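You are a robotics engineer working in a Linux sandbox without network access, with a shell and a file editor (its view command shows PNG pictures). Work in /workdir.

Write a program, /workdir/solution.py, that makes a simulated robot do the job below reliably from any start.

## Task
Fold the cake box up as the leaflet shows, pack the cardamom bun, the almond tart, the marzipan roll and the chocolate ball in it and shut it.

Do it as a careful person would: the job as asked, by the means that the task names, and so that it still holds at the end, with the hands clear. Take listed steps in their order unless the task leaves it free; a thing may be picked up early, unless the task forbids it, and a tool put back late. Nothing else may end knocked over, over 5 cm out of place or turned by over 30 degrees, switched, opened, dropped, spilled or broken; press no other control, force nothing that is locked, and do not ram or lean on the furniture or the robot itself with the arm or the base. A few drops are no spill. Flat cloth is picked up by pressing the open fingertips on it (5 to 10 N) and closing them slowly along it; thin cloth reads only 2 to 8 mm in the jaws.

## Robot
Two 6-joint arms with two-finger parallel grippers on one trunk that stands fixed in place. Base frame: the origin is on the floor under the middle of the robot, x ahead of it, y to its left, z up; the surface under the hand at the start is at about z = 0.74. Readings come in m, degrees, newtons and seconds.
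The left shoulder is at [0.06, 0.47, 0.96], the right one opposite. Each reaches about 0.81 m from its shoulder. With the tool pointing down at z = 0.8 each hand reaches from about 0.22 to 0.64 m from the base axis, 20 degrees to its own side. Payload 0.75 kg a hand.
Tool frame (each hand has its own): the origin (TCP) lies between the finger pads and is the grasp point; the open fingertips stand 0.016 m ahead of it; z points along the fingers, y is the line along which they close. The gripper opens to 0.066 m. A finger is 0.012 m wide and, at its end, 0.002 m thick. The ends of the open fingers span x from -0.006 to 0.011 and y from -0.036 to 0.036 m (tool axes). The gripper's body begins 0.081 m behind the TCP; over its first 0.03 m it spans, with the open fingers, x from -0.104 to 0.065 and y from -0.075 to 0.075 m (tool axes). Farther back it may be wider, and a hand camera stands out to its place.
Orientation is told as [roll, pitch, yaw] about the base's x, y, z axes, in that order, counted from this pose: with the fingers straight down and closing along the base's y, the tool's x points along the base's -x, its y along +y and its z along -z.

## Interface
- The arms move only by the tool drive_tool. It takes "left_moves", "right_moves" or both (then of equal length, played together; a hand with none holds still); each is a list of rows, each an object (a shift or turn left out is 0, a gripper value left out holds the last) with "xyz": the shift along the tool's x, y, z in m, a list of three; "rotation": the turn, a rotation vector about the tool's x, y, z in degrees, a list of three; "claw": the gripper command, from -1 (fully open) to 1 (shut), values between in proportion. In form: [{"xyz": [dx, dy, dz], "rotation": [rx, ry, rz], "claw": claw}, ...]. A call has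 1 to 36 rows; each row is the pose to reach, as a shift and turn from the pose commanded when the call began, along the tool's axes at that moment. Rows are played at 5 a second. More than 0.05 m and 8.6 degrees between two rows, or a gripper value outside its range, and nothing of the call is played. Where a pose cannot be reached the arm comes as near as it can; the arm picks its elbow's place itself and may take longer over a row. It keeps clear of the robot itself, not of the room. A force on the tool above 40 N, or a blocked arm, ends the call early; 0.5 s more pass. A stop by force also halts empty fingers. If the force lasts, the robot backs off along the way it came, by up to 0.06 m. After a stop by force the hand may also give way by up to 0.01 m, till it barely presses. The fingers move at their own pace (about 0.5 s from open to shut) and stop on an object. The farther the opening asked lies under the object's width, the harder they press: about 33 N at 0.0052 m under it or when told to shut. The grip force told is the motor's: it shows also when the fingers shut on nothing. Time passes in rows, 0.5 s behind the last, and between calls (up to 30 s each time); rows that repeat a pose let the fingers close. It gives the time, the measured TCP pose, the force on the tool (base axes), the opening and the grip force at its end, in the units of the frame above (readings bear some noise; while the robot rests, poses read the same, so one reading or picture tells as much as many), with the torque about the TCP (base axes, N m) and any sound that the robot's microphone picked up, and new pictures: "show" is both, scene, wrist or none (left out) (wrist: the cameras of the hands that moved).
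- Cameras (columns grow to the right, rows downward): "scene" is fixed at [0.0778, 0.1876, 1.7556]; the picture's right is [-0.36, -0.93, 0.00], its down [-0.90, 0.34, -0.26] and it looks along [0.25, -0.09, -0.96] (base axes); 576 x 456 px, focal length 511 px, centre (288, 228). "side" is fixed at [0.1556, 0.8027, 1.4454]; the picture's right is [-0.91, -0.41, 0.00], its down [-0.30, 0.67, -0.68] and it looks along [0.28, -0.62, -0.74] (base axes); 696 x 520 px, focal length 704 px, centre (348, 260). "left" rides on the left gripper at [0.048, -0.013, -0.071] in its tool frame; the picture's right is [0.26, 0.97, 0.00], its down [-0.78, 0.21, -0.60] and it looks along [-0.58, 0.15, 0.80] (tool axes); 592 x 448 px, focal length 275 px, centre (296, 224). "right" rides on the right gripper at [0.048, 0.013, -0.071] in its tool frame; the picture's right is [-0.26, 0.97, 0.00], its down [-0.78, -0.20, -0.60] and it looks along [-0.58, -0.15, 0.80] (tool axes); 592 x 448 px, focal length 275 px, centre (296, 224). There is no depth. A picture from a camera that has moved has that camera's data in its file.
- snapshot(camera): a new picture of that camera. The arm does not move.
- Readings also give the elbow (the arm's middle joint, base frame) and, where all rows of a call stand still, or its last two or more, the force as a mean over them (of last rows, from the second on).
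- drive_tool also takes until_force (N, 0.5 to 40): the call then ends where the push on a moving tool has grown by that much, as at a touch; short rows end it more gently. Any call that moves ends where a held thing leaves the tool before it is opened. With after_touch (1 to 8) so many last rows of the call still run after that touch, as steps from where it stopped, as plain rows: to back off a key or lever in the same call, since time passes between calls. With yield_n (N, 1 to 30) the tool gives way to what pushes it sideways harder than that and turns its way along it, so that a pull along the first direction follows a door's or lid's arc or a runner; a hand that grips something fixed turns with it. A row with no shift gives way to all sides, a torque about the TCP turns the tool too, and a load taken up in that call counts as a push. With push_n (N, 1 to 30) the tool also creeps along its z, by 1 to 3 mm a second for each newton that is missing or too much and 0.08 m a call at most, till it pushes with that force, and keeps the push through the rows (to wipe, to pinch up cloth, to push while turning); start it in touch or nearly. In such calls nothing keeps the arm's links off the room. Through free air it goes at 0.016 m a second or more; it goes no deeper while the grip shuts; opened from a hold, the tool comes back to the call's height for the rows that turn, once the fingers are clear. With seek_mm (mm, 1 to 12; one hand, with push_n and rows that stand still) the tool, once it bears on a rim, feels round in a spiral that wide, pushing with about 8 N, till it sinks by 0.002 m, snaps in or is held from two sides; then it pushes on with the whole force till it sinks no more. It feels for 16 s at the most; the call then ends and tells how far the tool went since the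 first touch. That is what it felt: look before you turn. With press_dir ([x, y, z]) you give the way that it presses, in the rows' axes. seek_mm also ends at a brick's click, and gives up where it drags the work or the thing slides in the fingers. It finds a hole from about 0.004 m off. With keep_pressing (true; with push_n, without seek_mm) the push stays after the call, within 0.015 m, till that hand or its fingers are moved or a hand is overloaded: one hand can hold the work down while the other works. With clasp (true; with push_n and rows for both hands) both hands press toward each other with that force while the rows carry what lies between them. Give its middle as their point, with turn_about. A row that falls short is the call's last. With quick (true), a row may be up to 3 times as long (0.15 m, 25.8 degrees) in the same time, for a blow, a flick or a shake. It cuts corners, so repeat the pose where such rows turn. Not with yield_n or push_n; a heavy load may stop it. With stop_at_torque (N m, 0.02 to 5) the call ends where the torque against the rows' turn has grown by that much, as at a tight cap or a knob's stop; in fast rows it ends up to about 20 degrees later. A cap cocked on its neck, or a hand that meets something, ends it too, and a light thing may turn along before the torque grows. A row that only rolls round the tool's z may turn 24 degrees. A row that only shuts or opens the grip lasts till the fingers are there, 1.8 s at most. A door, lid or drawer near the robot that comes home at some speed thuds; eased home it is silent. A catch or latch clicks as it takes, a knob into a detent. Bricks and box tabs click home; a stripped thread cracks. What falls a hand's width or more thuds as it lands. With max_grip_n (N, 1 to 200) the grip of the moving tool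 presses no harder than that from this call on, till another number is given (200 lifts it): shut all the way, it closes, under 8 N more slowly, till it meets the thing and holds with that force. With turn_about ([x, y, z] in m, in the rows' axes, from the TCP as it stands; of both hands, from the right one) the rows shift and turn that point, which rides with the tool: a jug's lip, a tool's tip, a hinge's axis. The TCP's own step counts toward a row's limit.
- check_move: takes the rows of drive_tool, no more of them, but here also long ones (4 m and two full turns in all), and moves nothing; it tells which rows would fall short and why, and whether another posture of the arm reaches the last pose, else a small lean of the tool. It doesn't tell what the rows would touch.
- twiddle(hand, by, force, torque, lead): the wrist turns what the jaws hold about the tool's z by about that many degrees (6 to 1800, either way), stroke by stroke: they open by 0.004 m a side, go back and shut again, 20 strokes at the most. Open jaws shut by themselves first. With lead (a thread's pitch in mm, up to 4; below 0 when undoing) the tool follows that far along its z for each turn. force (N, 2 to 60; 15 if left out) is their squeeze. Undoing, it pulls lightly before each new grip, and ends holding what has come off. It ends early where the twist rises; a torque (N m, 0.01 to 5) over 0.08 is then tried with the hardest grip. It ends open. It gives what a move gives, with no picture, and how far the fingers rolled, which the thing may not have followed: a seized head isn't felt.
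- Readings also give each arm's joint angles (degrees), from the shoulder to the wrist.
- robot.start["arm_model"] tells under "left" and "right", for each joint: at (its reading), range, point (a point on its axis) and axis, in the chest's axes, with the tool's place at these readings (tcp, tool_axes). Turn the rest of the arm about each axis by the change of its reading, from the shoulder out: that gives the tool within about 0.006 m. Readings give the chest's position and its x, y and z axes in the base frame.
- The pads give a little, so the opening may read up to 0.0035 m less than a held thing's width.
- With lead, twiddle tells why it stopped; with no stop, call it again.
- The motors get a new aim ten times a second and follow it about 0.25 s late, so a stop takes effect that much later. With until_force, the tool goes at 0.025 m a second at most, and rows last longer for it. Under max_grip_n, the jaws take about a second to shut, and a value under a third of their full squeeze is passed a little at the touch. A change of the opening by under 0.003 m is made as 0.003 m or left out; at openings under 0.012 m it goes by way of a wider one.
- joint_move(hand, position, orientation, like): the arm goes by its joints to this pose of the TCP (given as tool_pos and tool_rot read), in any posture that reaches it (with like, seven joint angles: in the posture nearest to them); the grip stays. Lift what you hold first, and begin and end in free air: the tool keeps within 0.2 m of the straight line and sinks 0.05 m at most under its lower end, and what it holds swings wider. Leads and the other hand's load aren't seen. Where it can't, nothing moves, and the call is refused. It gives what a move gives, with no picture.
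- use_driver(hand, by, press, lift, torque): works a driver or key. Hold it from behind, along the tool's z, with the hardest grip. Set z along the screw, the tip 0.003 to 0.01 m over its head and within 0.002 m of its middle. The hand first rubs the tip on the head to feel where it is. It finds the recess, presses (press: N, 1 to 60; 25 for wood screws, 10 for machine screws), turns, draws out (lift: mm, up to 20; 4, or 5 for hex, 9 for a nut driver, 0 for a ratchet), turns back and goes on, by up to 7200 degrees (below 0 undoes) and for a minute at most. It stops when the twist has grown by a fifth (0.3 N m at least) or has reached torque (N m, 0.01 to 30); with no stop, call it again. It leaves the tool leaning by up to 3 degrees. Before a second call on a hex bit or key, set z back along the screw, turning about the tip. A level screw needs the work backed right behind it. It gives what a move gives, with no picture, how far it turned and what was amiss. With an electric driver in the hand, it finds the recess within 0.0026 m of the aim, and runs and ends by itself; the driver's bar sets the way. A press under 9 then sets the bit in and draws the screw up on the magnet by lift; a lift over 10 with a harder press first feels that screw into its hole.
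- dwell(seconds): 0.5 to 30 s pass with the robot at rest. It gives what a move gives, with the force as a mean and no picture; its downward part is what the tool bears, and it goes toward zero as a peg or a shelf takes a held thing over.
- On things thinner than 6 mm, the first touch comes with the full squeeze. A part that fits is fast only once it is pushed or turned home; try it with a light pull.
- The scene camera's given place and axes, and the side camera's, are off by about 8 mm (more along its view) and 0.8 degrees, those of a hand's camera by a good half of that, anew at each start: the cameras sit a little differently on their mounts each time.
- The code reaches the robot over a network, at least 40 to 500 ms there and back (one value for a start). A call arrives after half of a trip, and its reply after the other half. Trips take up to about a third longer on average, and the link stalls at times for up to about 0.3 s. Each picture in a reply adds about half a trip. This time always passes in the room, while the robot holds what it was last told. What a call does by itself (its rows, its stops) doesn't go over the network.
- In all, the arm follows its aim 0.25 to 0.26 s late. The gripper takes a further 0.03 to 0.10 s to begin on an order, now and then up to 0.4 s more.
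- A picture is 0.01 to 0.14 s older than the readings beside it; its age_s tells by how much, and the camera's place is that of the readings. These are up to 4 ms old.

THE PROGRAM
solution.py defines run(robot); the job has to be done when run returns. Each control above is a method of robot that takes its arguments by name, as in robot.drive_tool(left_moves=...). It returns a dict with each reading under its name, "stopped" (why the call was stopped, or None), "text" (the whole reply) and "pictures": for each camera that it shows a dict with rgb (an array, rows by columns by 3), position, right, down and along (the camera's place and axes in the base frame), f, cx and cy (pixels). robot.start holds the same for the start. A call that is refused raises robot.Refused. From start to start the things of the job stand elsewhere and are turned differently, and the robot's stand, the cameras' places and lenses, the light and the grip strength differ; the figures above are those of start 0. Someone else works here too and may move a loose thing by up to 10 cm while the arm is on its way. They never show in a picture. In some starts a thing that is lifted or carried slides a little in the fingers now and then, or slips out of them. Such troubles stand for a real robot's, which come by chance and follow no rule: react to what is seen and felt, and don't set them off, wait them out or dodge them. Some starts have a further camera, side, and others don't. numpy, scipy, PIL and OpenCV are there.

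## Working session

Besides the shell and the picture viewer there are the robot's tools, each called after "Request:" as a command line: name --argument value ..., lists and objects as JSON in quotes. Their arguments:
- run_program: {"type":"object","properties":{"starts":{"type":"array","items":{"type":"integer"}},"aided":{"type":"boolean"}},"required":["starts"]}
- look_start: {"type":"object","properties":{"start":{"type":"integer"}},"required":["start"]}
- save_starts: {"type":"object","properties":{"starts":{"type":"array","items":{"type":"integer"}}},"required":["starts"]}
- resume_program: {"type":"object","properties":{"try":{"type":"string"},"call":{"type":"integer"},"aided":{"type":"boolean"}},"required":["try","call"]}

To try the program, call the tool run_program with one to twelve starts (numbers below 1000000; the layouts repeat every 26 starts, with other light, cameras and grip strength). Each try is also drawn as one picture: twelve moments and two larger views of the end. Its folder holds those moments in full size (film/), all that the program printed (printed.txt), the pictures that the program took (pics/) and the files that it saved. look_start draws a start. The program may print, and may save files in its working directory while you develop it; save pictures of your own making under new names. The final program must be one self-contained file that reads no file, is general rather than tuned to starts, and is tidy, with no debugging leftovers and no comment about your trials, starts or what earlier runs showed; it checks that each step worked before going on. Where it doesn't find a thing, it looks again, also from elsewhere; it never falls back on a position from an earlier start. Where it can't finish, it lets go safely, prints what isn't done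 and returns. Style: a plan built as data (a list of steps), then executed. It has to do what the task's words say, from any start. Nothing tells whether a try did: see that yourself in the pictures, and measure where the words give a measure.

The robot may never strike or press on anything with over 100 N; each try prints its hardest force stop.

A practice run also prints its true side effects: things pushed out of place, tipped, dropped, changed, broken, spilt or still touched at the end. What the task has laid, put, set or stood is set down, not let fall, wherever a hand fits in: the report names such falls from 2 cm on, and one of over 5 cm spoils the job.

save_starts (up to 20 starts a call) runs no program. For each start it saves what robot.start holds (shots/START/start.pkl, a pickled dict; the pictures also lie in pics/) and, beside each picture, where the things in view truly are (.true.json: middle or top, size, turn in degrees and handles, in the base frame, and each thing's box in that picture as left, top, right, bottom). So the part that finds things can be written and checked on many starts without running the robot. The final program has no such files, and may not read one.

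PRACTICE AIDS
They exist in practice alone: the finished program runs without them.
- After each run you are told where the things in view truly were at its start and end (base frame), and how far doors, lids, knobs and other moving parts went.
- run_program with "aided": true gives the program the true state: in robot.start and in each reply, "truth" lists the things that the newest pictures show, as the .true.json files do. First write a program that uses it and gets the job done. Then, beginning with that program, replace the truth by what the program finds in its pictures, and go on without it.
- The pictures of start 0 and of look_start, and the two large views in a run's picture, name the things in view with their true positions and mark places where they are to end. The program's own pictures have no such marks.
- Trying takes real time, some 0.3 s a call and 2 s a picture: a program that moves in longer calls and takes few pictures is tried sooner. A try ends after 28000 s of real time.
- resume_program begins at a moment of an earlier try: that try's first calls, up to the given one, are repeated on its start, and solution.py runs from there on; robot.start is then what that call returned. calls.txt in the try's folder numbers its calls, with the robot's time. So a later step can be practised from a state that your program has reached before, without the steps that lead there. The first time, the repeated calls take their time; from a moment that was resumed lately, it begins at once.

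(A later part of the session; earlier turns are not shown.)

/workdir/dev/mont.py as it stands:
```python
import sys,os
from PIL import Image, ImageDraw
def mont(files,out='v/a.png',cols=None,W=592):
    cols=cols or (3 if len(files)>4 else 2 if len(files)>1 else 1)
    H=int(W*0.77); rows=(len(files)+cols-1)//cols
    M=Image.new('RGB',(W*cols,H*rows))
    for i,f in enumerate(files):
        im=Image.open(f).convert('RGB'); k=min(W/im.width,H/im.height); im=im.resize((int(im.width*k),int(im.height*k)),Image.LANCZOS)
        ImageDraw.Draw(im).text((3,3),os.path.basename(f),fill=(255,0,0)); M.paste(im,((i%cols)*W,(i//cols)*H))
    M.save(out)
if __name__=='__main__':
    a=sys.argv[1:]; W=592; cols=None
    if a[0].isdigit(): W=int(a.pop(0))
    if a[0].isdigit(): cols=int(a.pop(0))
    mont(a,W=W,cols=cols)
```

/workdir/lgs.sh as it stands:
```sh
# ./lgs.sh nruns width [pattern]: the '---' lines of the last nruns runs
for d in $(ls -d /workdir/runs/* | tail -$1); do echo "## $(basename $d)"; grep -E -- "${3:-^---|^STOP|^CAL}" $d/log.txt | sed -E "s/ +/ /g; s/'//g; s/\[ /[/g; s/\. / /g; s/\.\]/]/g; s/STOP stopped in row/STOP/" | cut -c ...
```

```bash
cd /workdir; ./lgs.sh 1 190 '^---|^STOP|^TEXT' | tail -32
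```

```text
## 067_start45
--- 1378 lift 14 16 100 | 89 88 80 83 89 90 | 90 80 99 [1 238 102] [-11 11 2] box [335 110] -5 
--- 1381 back 0 1 98 | 89 88 80 83 89 90 | 90 80 99 [-1 240 111] [-1 1 -9] box [335 109] -5 
--- 1388 in 66/0 0 2 98 | 89 87 80 83 89 90 | 90 80 99 [-2 249 27] [8 19 -9] box [336 105] -6 
--- 1391 l85 65/0 0 87 98 | 89 87 80 83 89 90 | 90 80 99 [-0 117 168] [-9 5 9] box [336 103] -7 
--- 1394 fold 24/2 6 76 119 | 89 87 80 83 89 90 | 90 80 99 [-6 140 134] [1 1 4] box [336 103] -7 
--- 1397 grip 5/18 2 77 172 | 89 87 80 83 89 90 | 90 80 99 [-6 155 127] [-10 4 0] box [336 103] -7 
--- 1400 p30 4/15 28 63 172 | 89 87 80 84 89 89 | 90 80 99 [-6 121 153] [-7 8 -7] box [335 105] -6 
--- 1403 p60 4/15 58 41 172 | 89 87 87 87 89 89 | 90 80 99 [-7 86 172] [-5 11 -7] box [335 105] -6 
--- 1406 p90 4/17 74 33 172 | 89 87 88 88 89 89 | 90 80 99 [-6 52 173] [-3 11 -4] box [334 106] -5 
--- 1411 free 32 32 104 | 89 87 83 84 89 89 | 90 80 99 [-4 197 208] [-1 -2 -8] box [335 105] -5 
STOP 18 (left hand): the force on the tool passed 
--- 1430 s100 63 59 104 | 88 86 102 102 89 89 | 90 80 99 [-0 66 108] [1 1 -0] box [345 100] -7 
--- 1433 s125 65 59 104 | 87 85 102 109 89 89 | 90 81 99 [-0 62 107] [-9 24 17] box [341 96] -7 
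STOP 3 (left hand): the force on the tool passed i
--- 1436 s140 67 58 104 | 85 84 102 112 89 89 | 90 81 99 [0 61 108] [7 -3 2] box [345 92] -7 
STOP 5 (left hand): the force on the tool passed i
--- 1439 s152 68 57 104 | 85 84 102 115 89 89 | 90 81 99 [-0 60 108] [4 -1 1] box [349 88] -7 
STOP 6 (left hand): the force on the tool passed i
--- 1442 s160 73 55 104 | 84 84 102 122 89 89 | 90 81 98 [-1 56 104] [10 -5 1] box [350 87] -7 
STOP 6 (left hand): the force on the tool passed i
--- 1445 s168 75 55 104 | 85 85 102 113 89 89 | 90 81 98 [-1 53 102] [6 -4 2] box [351 85] -7 
--- 1448 s180 88 95 103 | 85 88 102 90 89 91 | 90 81 98 [-6 30 53] [1 1 8] box [340 97] -7 
--- 1451 press10 88 95 103 | 85 88 102 90 89 91 | 90 81 98 [-6 30 53] [7 -3 17] box [340 97] -7 
--- 1454 press20 88 96 103 | 85 88 102 90 89 91 | 90 81 98 [-7 31 53] [5 -8 22] box [340 97] -7 
--- 1458 released 87 84 103 | 89 89 102 90 89 91 | 90 81 98 [-8 44 93] [10 -7 -4] box [339 98] -7 
```

```bash
cd /workdir; ls runs/067_start45/pics | grep png | sort -n | tail -48 | tr '\n' ' '; python3 dev/mont.py 480 4 $(ls runs/067_start45/pics/*.png | sort -t/ -k4 -n | tail -31 | awk 'NR==1||NR==2||NR==5||NR==6||NR==12||NR==13||NR==20||NR==21||NR==24||NR==25||NR==30||NR==31')
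```

```text
1419_scene.png 1434_scene.png 1442_left.png 1443_scene.png 1445_left.png 1446_scene.png 1452_left.png 1453_scene.png 1455_left.png 1456_scene.png 1458_left.png 1459_scene.png 1461_left.png 1462_scene.png 1464_left.png 1465_scene.png 1467_left.png 1468_scene.png 1470_left.png 1471_scene.png 1475_left.png 1476_scene.png 1478_right.png 1479_scene.png 1488_scene.png 1494_left.png 1495_scene.png 1497_left.png 1498_scene.png 1500_left.png 1501_scene.png 1503_left.png 1504_scene.png 1506_left.png 1507_scene.png 1509_left.png 1510_scene.png 1512_left.png 1513_scene.png 1515_left.png 1516_scene.png 1518_left.png 1519_scene.png 1522_left.png 1523_scene.png 
```

View /workdir/v/a.png

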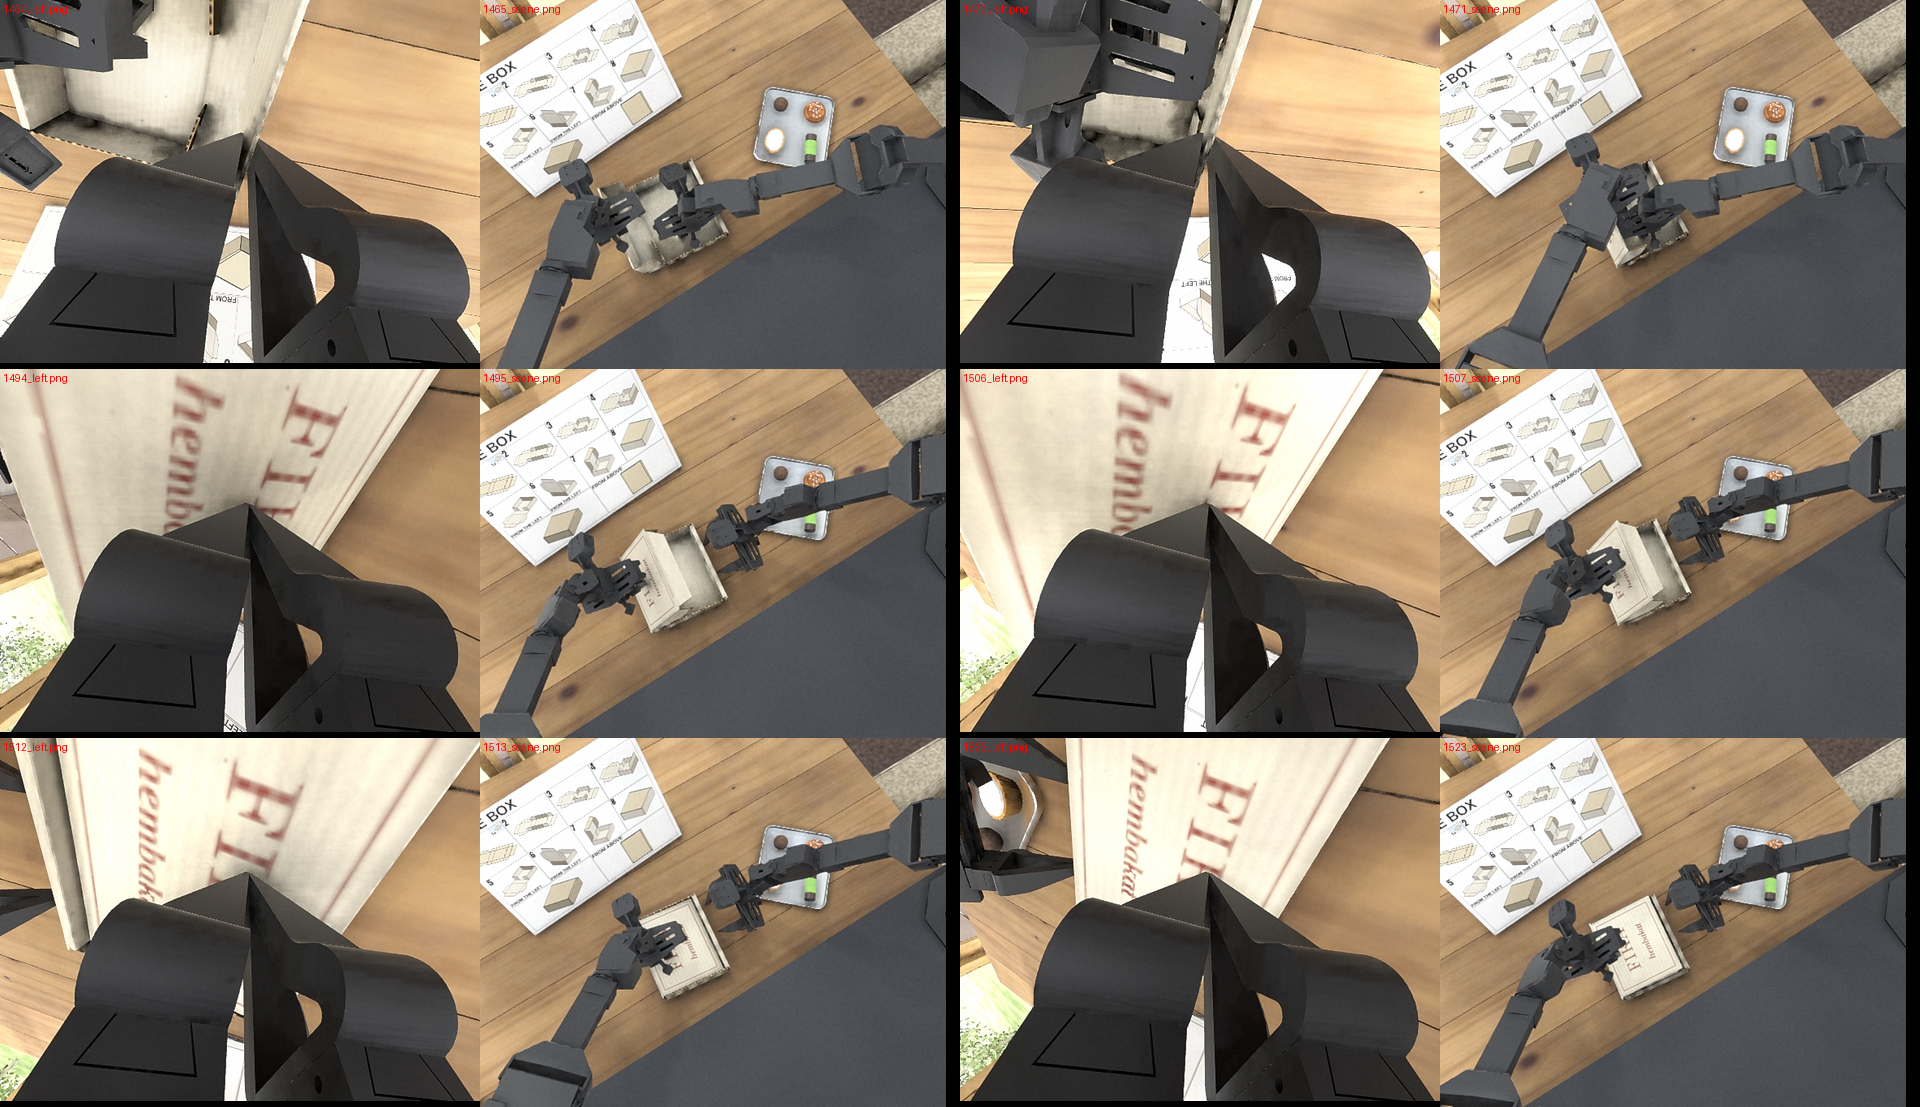

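```bash
cd /workdir; ls; ls dev
```

```text
__pycache__
dev
dry2.py
geo.py
lg.sh
lg2.sh
lg3.sh
lgs.sh
mk.sh
mk2.sh
pics
rect.py
runs
shots
solution.py
start0
v
a1.py
a10.py
a11.py
a12.py
a2.py
a3.py
a4.py
a5.py
a6.py
a7.py
a8.py
a9.py
cal0.py
crop.py
ctl.py
dry.py
e1.py
e10.py
e11.py
e12.py
e13.py
e14.py
e15.py
e16.py
e17.py
e18.py
e19.py
e2.py
e20.py
e21.py
e22.py
e23.py
e24.py
e25.py
e26.py
e27.py
e28.py
e29.py
e3.py
e30.py
e31.py
e32.py
e33.py
e34.py
e35.py
e36.py
e37.py
e38.py
e39.py
e4.py
e40.py
e41.py
e42.py
e43.py
e44.py
e45.py
e46.py
e5.py
e6.py
e7.py
e8.py
e9.py
kin.py
lib0.py
mont.py
prim.py
prim2.py
prim3.py
prim4.py
prim5.py
t1.py
t2.py
t3.py
vis0.py
```

```bash
cd /workdir; cat mk2.sh lgs.sh; wc -l dev/*.py | tail -80; cat dev/kin.py dev/ctl.py
```

```text
cd /workdir; cat dev/kin.py dev/vis0.py dev/cal0.py dev/ctl.py dev/prim.py dev/prim2.py dev/prim3.py dev/prim4.py dev/prim5.py $(for a in "$@"; do echo dev/$a.py; done) > solution.py; python3 -m py_compile solution.py
# ./lgs.sh nruns width [pattern]: the '---' lines of the last nruns runs
for d in $(ls -d /workdir/runs/* | tail -$1); do echo "## $(basename $d)"; grep -E -- "${3:-^---|^STOP|^CAL}" $d/log.txt | sed -E "s/ +/ /g; s/'//g; s/\[ /[/g; s/\. / /g; s/\.\]/]/g; s/STOP stopped in row/STOP/" | cut -c1-$2; done
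     8 dev/a1.py
    13 dev/a10.py
     9 dev/a11.py
    17 dev/a12.py
    13 dev/a2.py
    18 dev/a3.py
    40 dev/a4.py
    29 dev/a5.py
    61 dev/a6.py
    27 dev/a7.py
    10 dev/a8.py
     9 dev/a9.py
    47 dev/cal0.py
     7 dev/crop.py
   163 dev/ctl.py
    48 dev/dry.py
    14 dev/e1.py
    24 dev/e10.py
     3 dev/e11.py
    10 dev/e12.py
     9 dev/e13.py
    17 dev/e14.py
    14 dev/e15.py
    17 dev/e16.py
    26 dev/e17.py
     8 dev/e18.py
     9 dev/e19.py
    21 dev/e2.py
    13 dev/e20.py
    13 dev/e21.py
    20 dev/e22.py
    27 dev/e23.py
     6 dev/e24.py
     8 dev/e25.py
    25 dev/e26.py
    10 dev/e27.py
    12 dev/e28.py
     9 dev/e29.py
    23 dev/e3.py
    10 dev/e30.py
    17 dev/e31.py
     4 dev/e32.py
    19 dev/e33.py
    13 dev/e34.py
     3 dev/e35.py
    12 dev/e36.py
    12 dev/e37.py
    12 dev/e38.py
    17 dev/e39.py
    15 dev/e4.py
    18 dev/e40.py
    20 dev/e41.py
    19 dev/e42.py
    22 dev/e43.py
     7 dev/e44.py
     9 dev/e45.py
     7 dev/e46.py
    15 dev/e5.py
    20 dev/e6.py
    19 dev/e7.py
    19 dev/e8.py
    21 dev/e9.py
    37 dev/kin.py
    90 dev/lib0.py
    15 dev/mont.py
   286 dev/prim.py
   100 dev/prim2.py
    97 dev/prim3.py
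    53 dev/prim4.py
    42 dev/prim5.py
     7 dev/t1.py
     9 dev/t2.py
    13 dev/t3.py
    68 dev/vis0.py
  2004 total
import numpy as np, cv2, pickle, os, time, sys
from scipy.spatial.transform import Rotation as Rot
np.set_printoptions(precision=4, suppress=True, linewidth=200)
R0 = np.diag([-1., 1., -1.])
def rpy2R(a): return Rot.from_euler('xyz', a, degrees=True).as_matrix() @ R0
def rv(v): return cv2.Rodrigues(np.radians(np.array(v,float)))[0]
def rvec(R): return Rot.from_matrix(R).as_rotvec(degrees=True)
def unit(v): v=np.array(v,float); return v/np.linalg.norm(v)
def axes(z, y):
    z=unit(z); y=np.array(y,float); y=unit(y-z*(y@z)); return np.column_stack([np.cross(y,z),y,z])
def Rx(a): c,s=np.cos(a),np.sin(a); return np.array([[1,0,0],[0,c,-s],[0,s,c]])
def Ry(a): c,s=np.cos(a),np.sin(a); return np.array([[c,0,s],[0,1,0],[-s,0,c]])
def Rz(a): c,s=np.cos(a),np.sin(a); return np.array([[c,-s,0],[s,c,0],[0,0,1]])
RT=np.array([[0,0,1],[0,1,0],[-1,0,0.]])
SH={'left':np.array([0.06,0.47,0.96]),'right':np.array([0.06,-0.47,0.96])}
SG={'left':np.array([-1,1,1,-1,1,-1.]),'right':np.ones(6)}
LU=np.hypot(0.3,0.05955); AU=np.arctan2(0.05955,0.3); LF=0.3; LT=0.1998
QLO=np.radians([-175,-104,2,-175,-105,-175]); QHI=np.radians([175,70,178,175,126,175])
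def qread(h,r): return np.radians(np.array(r[h+'_joint angles'])[[0,1,3,4,5,6]])*SG[h]
def fk(h,q,jac=False):
    A=Rz(q[0]); e=SH[h]+A@Ry(q[1])@[0.05955,0,0.3]; F=A@Ry(q[1]+q[2]-np.pi/2); w=e+F[:,0]*LF
    G=F@Rx(q[3]); H=G@Ry(q[4]); R=H@Rx(q[5])@RT; p=w+R[:,2]*LT
    if not jac: return p,R
    ax=[np.array([0,0,1.]),A[:,1],A[:,1],F[:,0],G[:,1],H[:,0]]; pt=[SH[h],SH[h],e,w,w,w]
    return np.array([np.r_[np.cross(a,p-o),a] for a,o in zip(ax,pt)]).T
def ik(h,p,R,near):
    w=p-R[:,2]*LT-SH[h]; a=np.arctan2(w[1],w[0]); r=np.hypot(w[0],w[1]); d=np.linalg.norm(w)
    if d>LU+LF-1e-4: return None
    b=np.arctan2(r,w[2])-np.arccos((LU**2+d*d-LF**2)/(2*LU*d)); el=np.pi-np.arccos((LU**2+LF**2-d*d)/(2*LU*LF))
    q2=b-AU; q3=el+AU
    M=(Rz(a)@Ry(q2+q3-np.pi/2)).T@R@RT.T
    best=None
    for sg in (1,-1):
        q5=sg*np.arccos(np.clip(M[0,0],-1,1)); q4=np.arctan2(sg*M[1,0],-sg*M[2,0]); q6=np.arctan2(sg*M[0,1],sg*M[0,2])
        q=np.array([a,q2,q3,q4,q5,q6])
        if best is None or np.abs(q-near).sum()<np.abs(best-near).sum(): best=q
    return best
import copy
DATA=[]
LOG=open('log.txt','w')
def log(*a): print(*a,file=LOG,flush=True)
def claw(w): return float(np.clip(1-2*w/0.066,-1,1))
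BAND=np.radians([0.17,1.1,0.45,0.25,0.4,0.3])
KP=np.array([43,215,215,10.4,37,10.4])
class Arm:
    push=np.zeros(3)
    def __init__(s,h,r):
        s.h=h; s.read(r); s.q=s.qm.copy(); s.lag=np.zeros(6); s.bias=np.zeros(6); s.cmd=fk(h,s.q); s.moved=np.zeros(6); s.x=np.zeros(18); s.des=s.tip(s.q)
    def tip(s,q):
        p,R=fk(s.h,q+dqof(s.x,q)); return p+R@TIP,R
    def read(s,r):
        h=s.h; s.p=np.array(r[h+'_tool_pos']); s.R=rpy2R(r[h+'_tool_rot']); q=qread(h,r); q2=ik(h,s.p,s.R,q)
        q=q2 if q2 is not None and np.abs(q2-q).max()<0.004 else q
        s.sl=np.clip(getattr(s,'sl',0)+(q-getattr(s,'qm',q))/np.radians(.12),-1,1); s.qm=q
        s.F=np.array(r[h+'_ft_force']); s.T=np.array(r.get(h+'_ft_torque',[0,0,0])); s.w=r[h+'_width']; s.gf=r[h+'_finger_force']
    def toq(s,p,R):
        q=ik(s.h,p-R@TIP,R,s.q)
        if q is not None: q=q-dqof(s.x,q)
        if q is None or (q<QLO).any() or (q>QHI).any(): raise ValueError(f'{s.h} out of reach {p} {None if q is None else np.degrees(q)}')
        return q
    def step(s,p,R,F=None,off=0):
        q=s.toq(p,R); d=q-s.q; s.moved+=np.abs(d); s.lag=np.clip(s.lag+4*d,-BAND,BAND); s.q=q; s.des=(p,R)
        ff=0 if F is None else fk(s.h,q,True).T@np.r_[F,np.cross(R@(TIP+[0,off,0]),F)]/KP
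        s.push=np.zeros(3) if F is None else F
        k=np.ones(6); k[1]=max(.55,1+min(0,s.push[2])/28)
        return fk(s.h,np.clip(q+s.lag*k-s.bias+ff,QLO,QHI))
class Bot:
    def __init__(s, robot):
        s.r=robot; s.arm={h:Arm(h,robot.start) for h in SH}; s.truth={}; s.take(robot.start); s.n=0; s.shots=[]; s.c,s.B=s.frame()
    def take(s,r):
        s.last=r
        for a in s.arm.values():
            if 'left_tool_pos' in r: a.read(r)
        for t in r.get('truth') or []: s.truth[t['name']]=t
        if r.get('truth') and r.get('pictures'): s.fresh={t['name']:t for t in r['truth']}
    def poses(s,h,way,vel,w):
        "way points: (p,R,grip,F,off): p is the place of the point `off` along tool y from the tips' middle"
        p,R=s.arm[h].des; out=[]; F=s.arm[h].push
        for q in way:
            p1,R1=np.array(q[0],float),q[1]; g=q[2] if len(q)>2 else None; F1=np.array(q[3],float) if len(q)>3 and q[3] is not None else np.zeros(3); off=q[4] if len(q)>4 else 0
            d=rvec(R.T@R1); p=p+R[:,1]*off
            n=max(1,int(np.ceil(max(np.linalg.norm(p1-p)/vel,np.linalg.norm(d)/w)-1e-6)))
            for i in range(1,n+1): Ri=R@rv(d*i/n); out.append((p+(p1-p)*i/n-Ri[:,1]*off,Ri,g,F+(F1-F)*i/n,off))
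            p,R,F=p1-R1[:,1]*off,R1,F1
        return out
    def go(s,left=None,right=None,vel=0.025,w=5,show='none',hold=0,free=False,tag='',**kw):
        old={h:copy.deepcopy(a.__dict__) for h,a in s.arm.items()}; n0=s.n
        try: return s.go_(left,right,vel,w,show,hold,free,tag,**kw)
        except ValueError:
            if s.n<=n0+1:
                for h,a in s.arm.items(): a.__dict__=old[h]
            raise
    def go_(s,left,right,vel,w,show,hold,free,tag,**kw):
        P={h:s.poses(h,wy,vel,w) for h,wy in (('left',left),('right',right)) if wy}
        n=max(len(v) for v in P.values())+hold
        for h in P:
            P[h]+= [P[h][-1]]*(n-len(P[h])); a=s.arm[h]; a.moved[:]=0
            a.off=P[h][-1][4]; P[h]=[a.step(p,R,F,o)+(g,) for p,R,g,F,o in P[h]]
        def fill():
          while True:
            bad=None; prev={h:s.arm[h].cmd+(None,) for h in P}
            for i in range(len(P[h])):
                if any(np.linalg.norm(P[k][i][0]-prev[k][0])>0.049 or np.linalg.norm(rvec(prev[k][1].T@P[k][i][1]))>8.4 for k in P): bad=i; break
                prev={k:P[k][i] for k in P}
            if bad is None: break
            for k in P:
                (p0,Ra,g0),(p1,Rb,g1)=prev[k],P[k][bad]; P[k].insert(bad,((p0+p1)/2,Ra@rv(rvec(Ra.T@Rb)/2),g1))
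        h=list(P)[0]; again=0
        while P[h]:
            fill(); n=len(P[h]); a={}; j=1
            while j<min(n,36) and all(np.linalg.norm(rvec(s.arm[k].cmd[1].T@P[k][j][1]))<150 for k in P): j+=1
            for k in P:
                p0,Rc=s.arm[k].cmd; rr=[]
                for p,R,g in P[k][:j]:
                    row={'xyz':(Rc.T@(p-p0)).tolist(),'rotation':rvec(Rc.T@R).tolist()}
                    if g is not None: row['claw']=claw(g)
                    rr.append(row)
                a[k+'_moves']=rr
            t=s.r.check_move(**a)['text']; s.n+=1
            if 'short' in t: raise ValueError(tag+' '+t[:300])
            if show!='none' and j>=n: a['show']=show
            r=s.r.drive_tool(**a,**kw); s.take(r); s.n+=1; s.keep(r)
            for k in P: s.arm[k].cmd=P[k][j-1][:2]
            extra=[l for l in r['text'].split('\n') if not l.startswith(('left','right','time_s','chest','stops so far','stopped in row')) or 'short' in l]
            if extra: log('TEXT',extra)
            if r['stopped']:
                log('STOP',r['stopped'][:60])
                for k in P: s.arm[k].cmd=fk(k,s.arm[k].qm)
                if 'held' in r['stopped'] and again<3: again+=1; j=min(j,int(r['stopped'].split()[3]))-1
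                else:
                    for k in P: a=s.arm[k]; a.q=a.qm.copy(); a.lag[:]=0; a.bias[:]=0; a.des=a.tip(a.q); a.push=np.zeros(3)
                    break
            for k in P: P[k]=P[k][j:]
        for h in P:
            a=s.arm[h]; p,R=a.tip(a.qm)
            log(s.n,tag,h[0],r['time_s'],np.round(s.B.T@(p+R[:,1]*np.sign(a.off)*a.w/2-s.c)*1000,1),'e',np.round(s.B.T@(p-a.des[0])*1000,1),np.round(s.B.T@rvec(R@a.des[1].T),1),'F',np.round(s.B.T@a.F),'w',a.w,a.gf)
            DATA.append(dict(h=h,tag=tag,qc=ik(h,*a.cmd,a.qm),qm=a.qm,q=a.q,F=a.F,T=a.T,lag=a.lag.copy(),push=a.push,moved=a.moved.copy(),stop=r['stopped'],w=a.w,gf=a.gf,x=a.x))
            if free: a.bias+=np.where(a.moved>BAND,0.4,0)*(a.qm-a.q)
        return r
    def keep(s,r):
        for c,p in (r.get('pictures') or {}).items():
            s.shots.append(dict(p,cam=c,n=s.n,q={h:a.qm for h,a in s.arm.items()},lag={h:a.lag.copy() for h,a in s.arm.items()},w={h:a.w for h,a in s.arm.items()},truth=dict(s.truth)))
    def snap(s,*cs):
        for c in cs: r=s.r.snapshot(camera=c); s.take(r); s.n+=1; s.keep(r)
        return r['pictures'][c]
    def frame(s):
        T=s.fresh; flat=lambda *ns: all(abs(s.ang(n))<2.5 for n in ns); A=[];P=[];D=[]
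        K={'right side':(91.4,0,-90),'left side':(-91.4,0,90),'front wall':(0,-76.5,180),'back wall':(0,76.6,0)}
        if flat('front wall'): K['wall top']=(0,-129.7,180)
        if flat('back wall'): K['lid']=(0,130,0)
        if flat('back wall','lid'): K.update({'right lid wing':(86.3,201.5,-90),'left lid wing':(-86.3,201.5,90),'lid flap':(0,273,0)})
        if 'cake box' in T: A.append(0); P.append(complex(*T['cake box']['centre'][:2])); D.append(np.exp(1j*np.radians(T['cake box']['yaw'])))
        for k,(x,y,a) in K.items():
            t=T.get('cake box '+k)
            if t: A.append(complex(x,y)/1000); P.append(complex(*t['pivot'][:2])); D.append(complex(*t['axis'][:2])*np.exp(-1j*np.radians(a)))
        if not A: return s.c,s.B
        A=np.array(A);P=np.array(P); r=((P-P.mean())*np.conj(A-A.mean())).sum()+np.mean(D)*.015; r/=abs(r); c=P.mean()-r*A.mean()
        return np.array([c.real,c.imag,0.74]),Rz(np.angle(r))
    def angles(s):
        log('  ANG',s.n,{''.join(w[0] for w in n[9:].split()):t['now'] for n,t in s.truth.items() if 'now' in t and abs(t['now'])>1.4}, np.round(s.frame()[0][:2]*1000),round(rvec(s.frame()[1])[2],1),s.truth['cake box']['tilt'] or '')
    def dump(s): pickle.dump(s.shots,open('shots.pkl','wb'))
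    def W(s,x,y,z): return s.c+s.B@np.array([x,y,z])/1000
    def O(s,z,y): return s.B@axes(z,y)
    def jgo(s,show='none',**goal):
        way={}; Q={h:(s.arm[h].q.copy(),s.arm[h].toq(*g[:2])) for h,g in goal.items()}
        n=int(max(np.abs(b-a).max() for a,b in Q.values())/0.08)+1
        for h,(a,b) in Q.items(): way[h]=[s.arm[h].tip(a+(b-a)*i/n)+tuple(goal[h][2:]) for i in range(1,n+1)]
        return s.go(**way,free=True,hold=1,vel=0.04,w=7.5,show=show)
    def sync(s,h,up=0.02):
        a=s.arm[h]; p=a.p+[0,0,up]; R=a.R; r=s.r.joint_move(hand=h,position=p.tolist(),orientation=Rot.from_matrix(R@R0.T).as_euler('xyz',degrees=True).tolist()); s.take(r); s.n+=1
        a.cmd=(p,R); a.q=ik(h,p,R,a.qm); a.lag[:]=0; a.bias[:]=0; a.des=a.tip(a.q); a.push=np.zeros(3); log('SYNC',a.p-p)
    def dwell(s,t): s.take(s.r.dwell(seconds=t)); s.n+=1
    def ang(s,n): return s.truth.get('cake box '+n,{'now':0})['now']
    def refit(s,*cs):
        if cs: s.snap(*cs)
        s.c,s.B=s.frame(); s.angles(); s.save(str(s.n),True)
    def save(s,name,q=False):
        pickle.dump(dict(arm={h:a.__dict__ for h,a in s.arm.items()},truth=s.truth,n=s.n,c=s.c,B=s.B),open(name+'.ck','wb')); q or log('CHECKPOINT',name,s.n)
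def load(robot,f):
    d=pickle.load(open('/workdir/runs/'+f+'.ck','rb')); b=Bot.__new__(Bot); b.r=robot; b.shots=[]; b.arm={}
    for h,v in d.pop('arm').items(): b.arm[h]=Arm.__new__(Arm); b.arm[h].__dict__=v
    b.__dict__.update(d); b.fresh=b.truth; return b
def lean(az,a,spin):
    "tool leaning by a toward azimuth az (the way it points); spin = heading of tool y"
    return rv(a*np.array([np.sin(np.radians(az)),-np.cos(np.radians(az)),0]))@rv([0,0,spin-90])@R0
def prefix(robot):
    b=Bot(robot); W=b.W; B=b.B
    park={'left':(np.array([0.30,0.42,0.98]),R0),'right':(np.array([0.30,-0.35,0.98]),R0)}
    b.jgo(**park); b.snap('scene','side')
    for p,R in [(W(50,150,130),lean(0,0,0)),(W(60,60,110),lean(-90,30,30)),(W(60,-60,100),lean(-60,20,90)),(W(20,60,110),lean(180,25,90)),(W(-40,120,130),lean(180,15,170)),(W(40,200,130),lean(90,15,140))]:
        b.jgo(left=(p,B@R,0.066),show='wrist')
    b.jgo(left=park['left'])
    for p,R in [(W(60,-120,130),lean(90,15,90)),(W(60,-20,100),lean(70,40,130)),(W(0,-30,110),lean(110,30,180)),(W(20,-80,90),lean(90,35,60)),(W(-20,-160,110),lean(90,5,170))]:
        b.jgo(right=(p,B@R,0.066),show='wrist')
    for h,a in b.arm.items(): a.x=calibrate(h,[p for p in b.shots if p['cam']==h],b.c,b.B); a.des=a.tip(a.q)
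    b.save('cal'); return b

def at(p,R,side,w):
    "tool tip-centre when the finger on `side` (+-1 along tool y) has its tip at p"
    return p-R[:,1]*side*w/2
```

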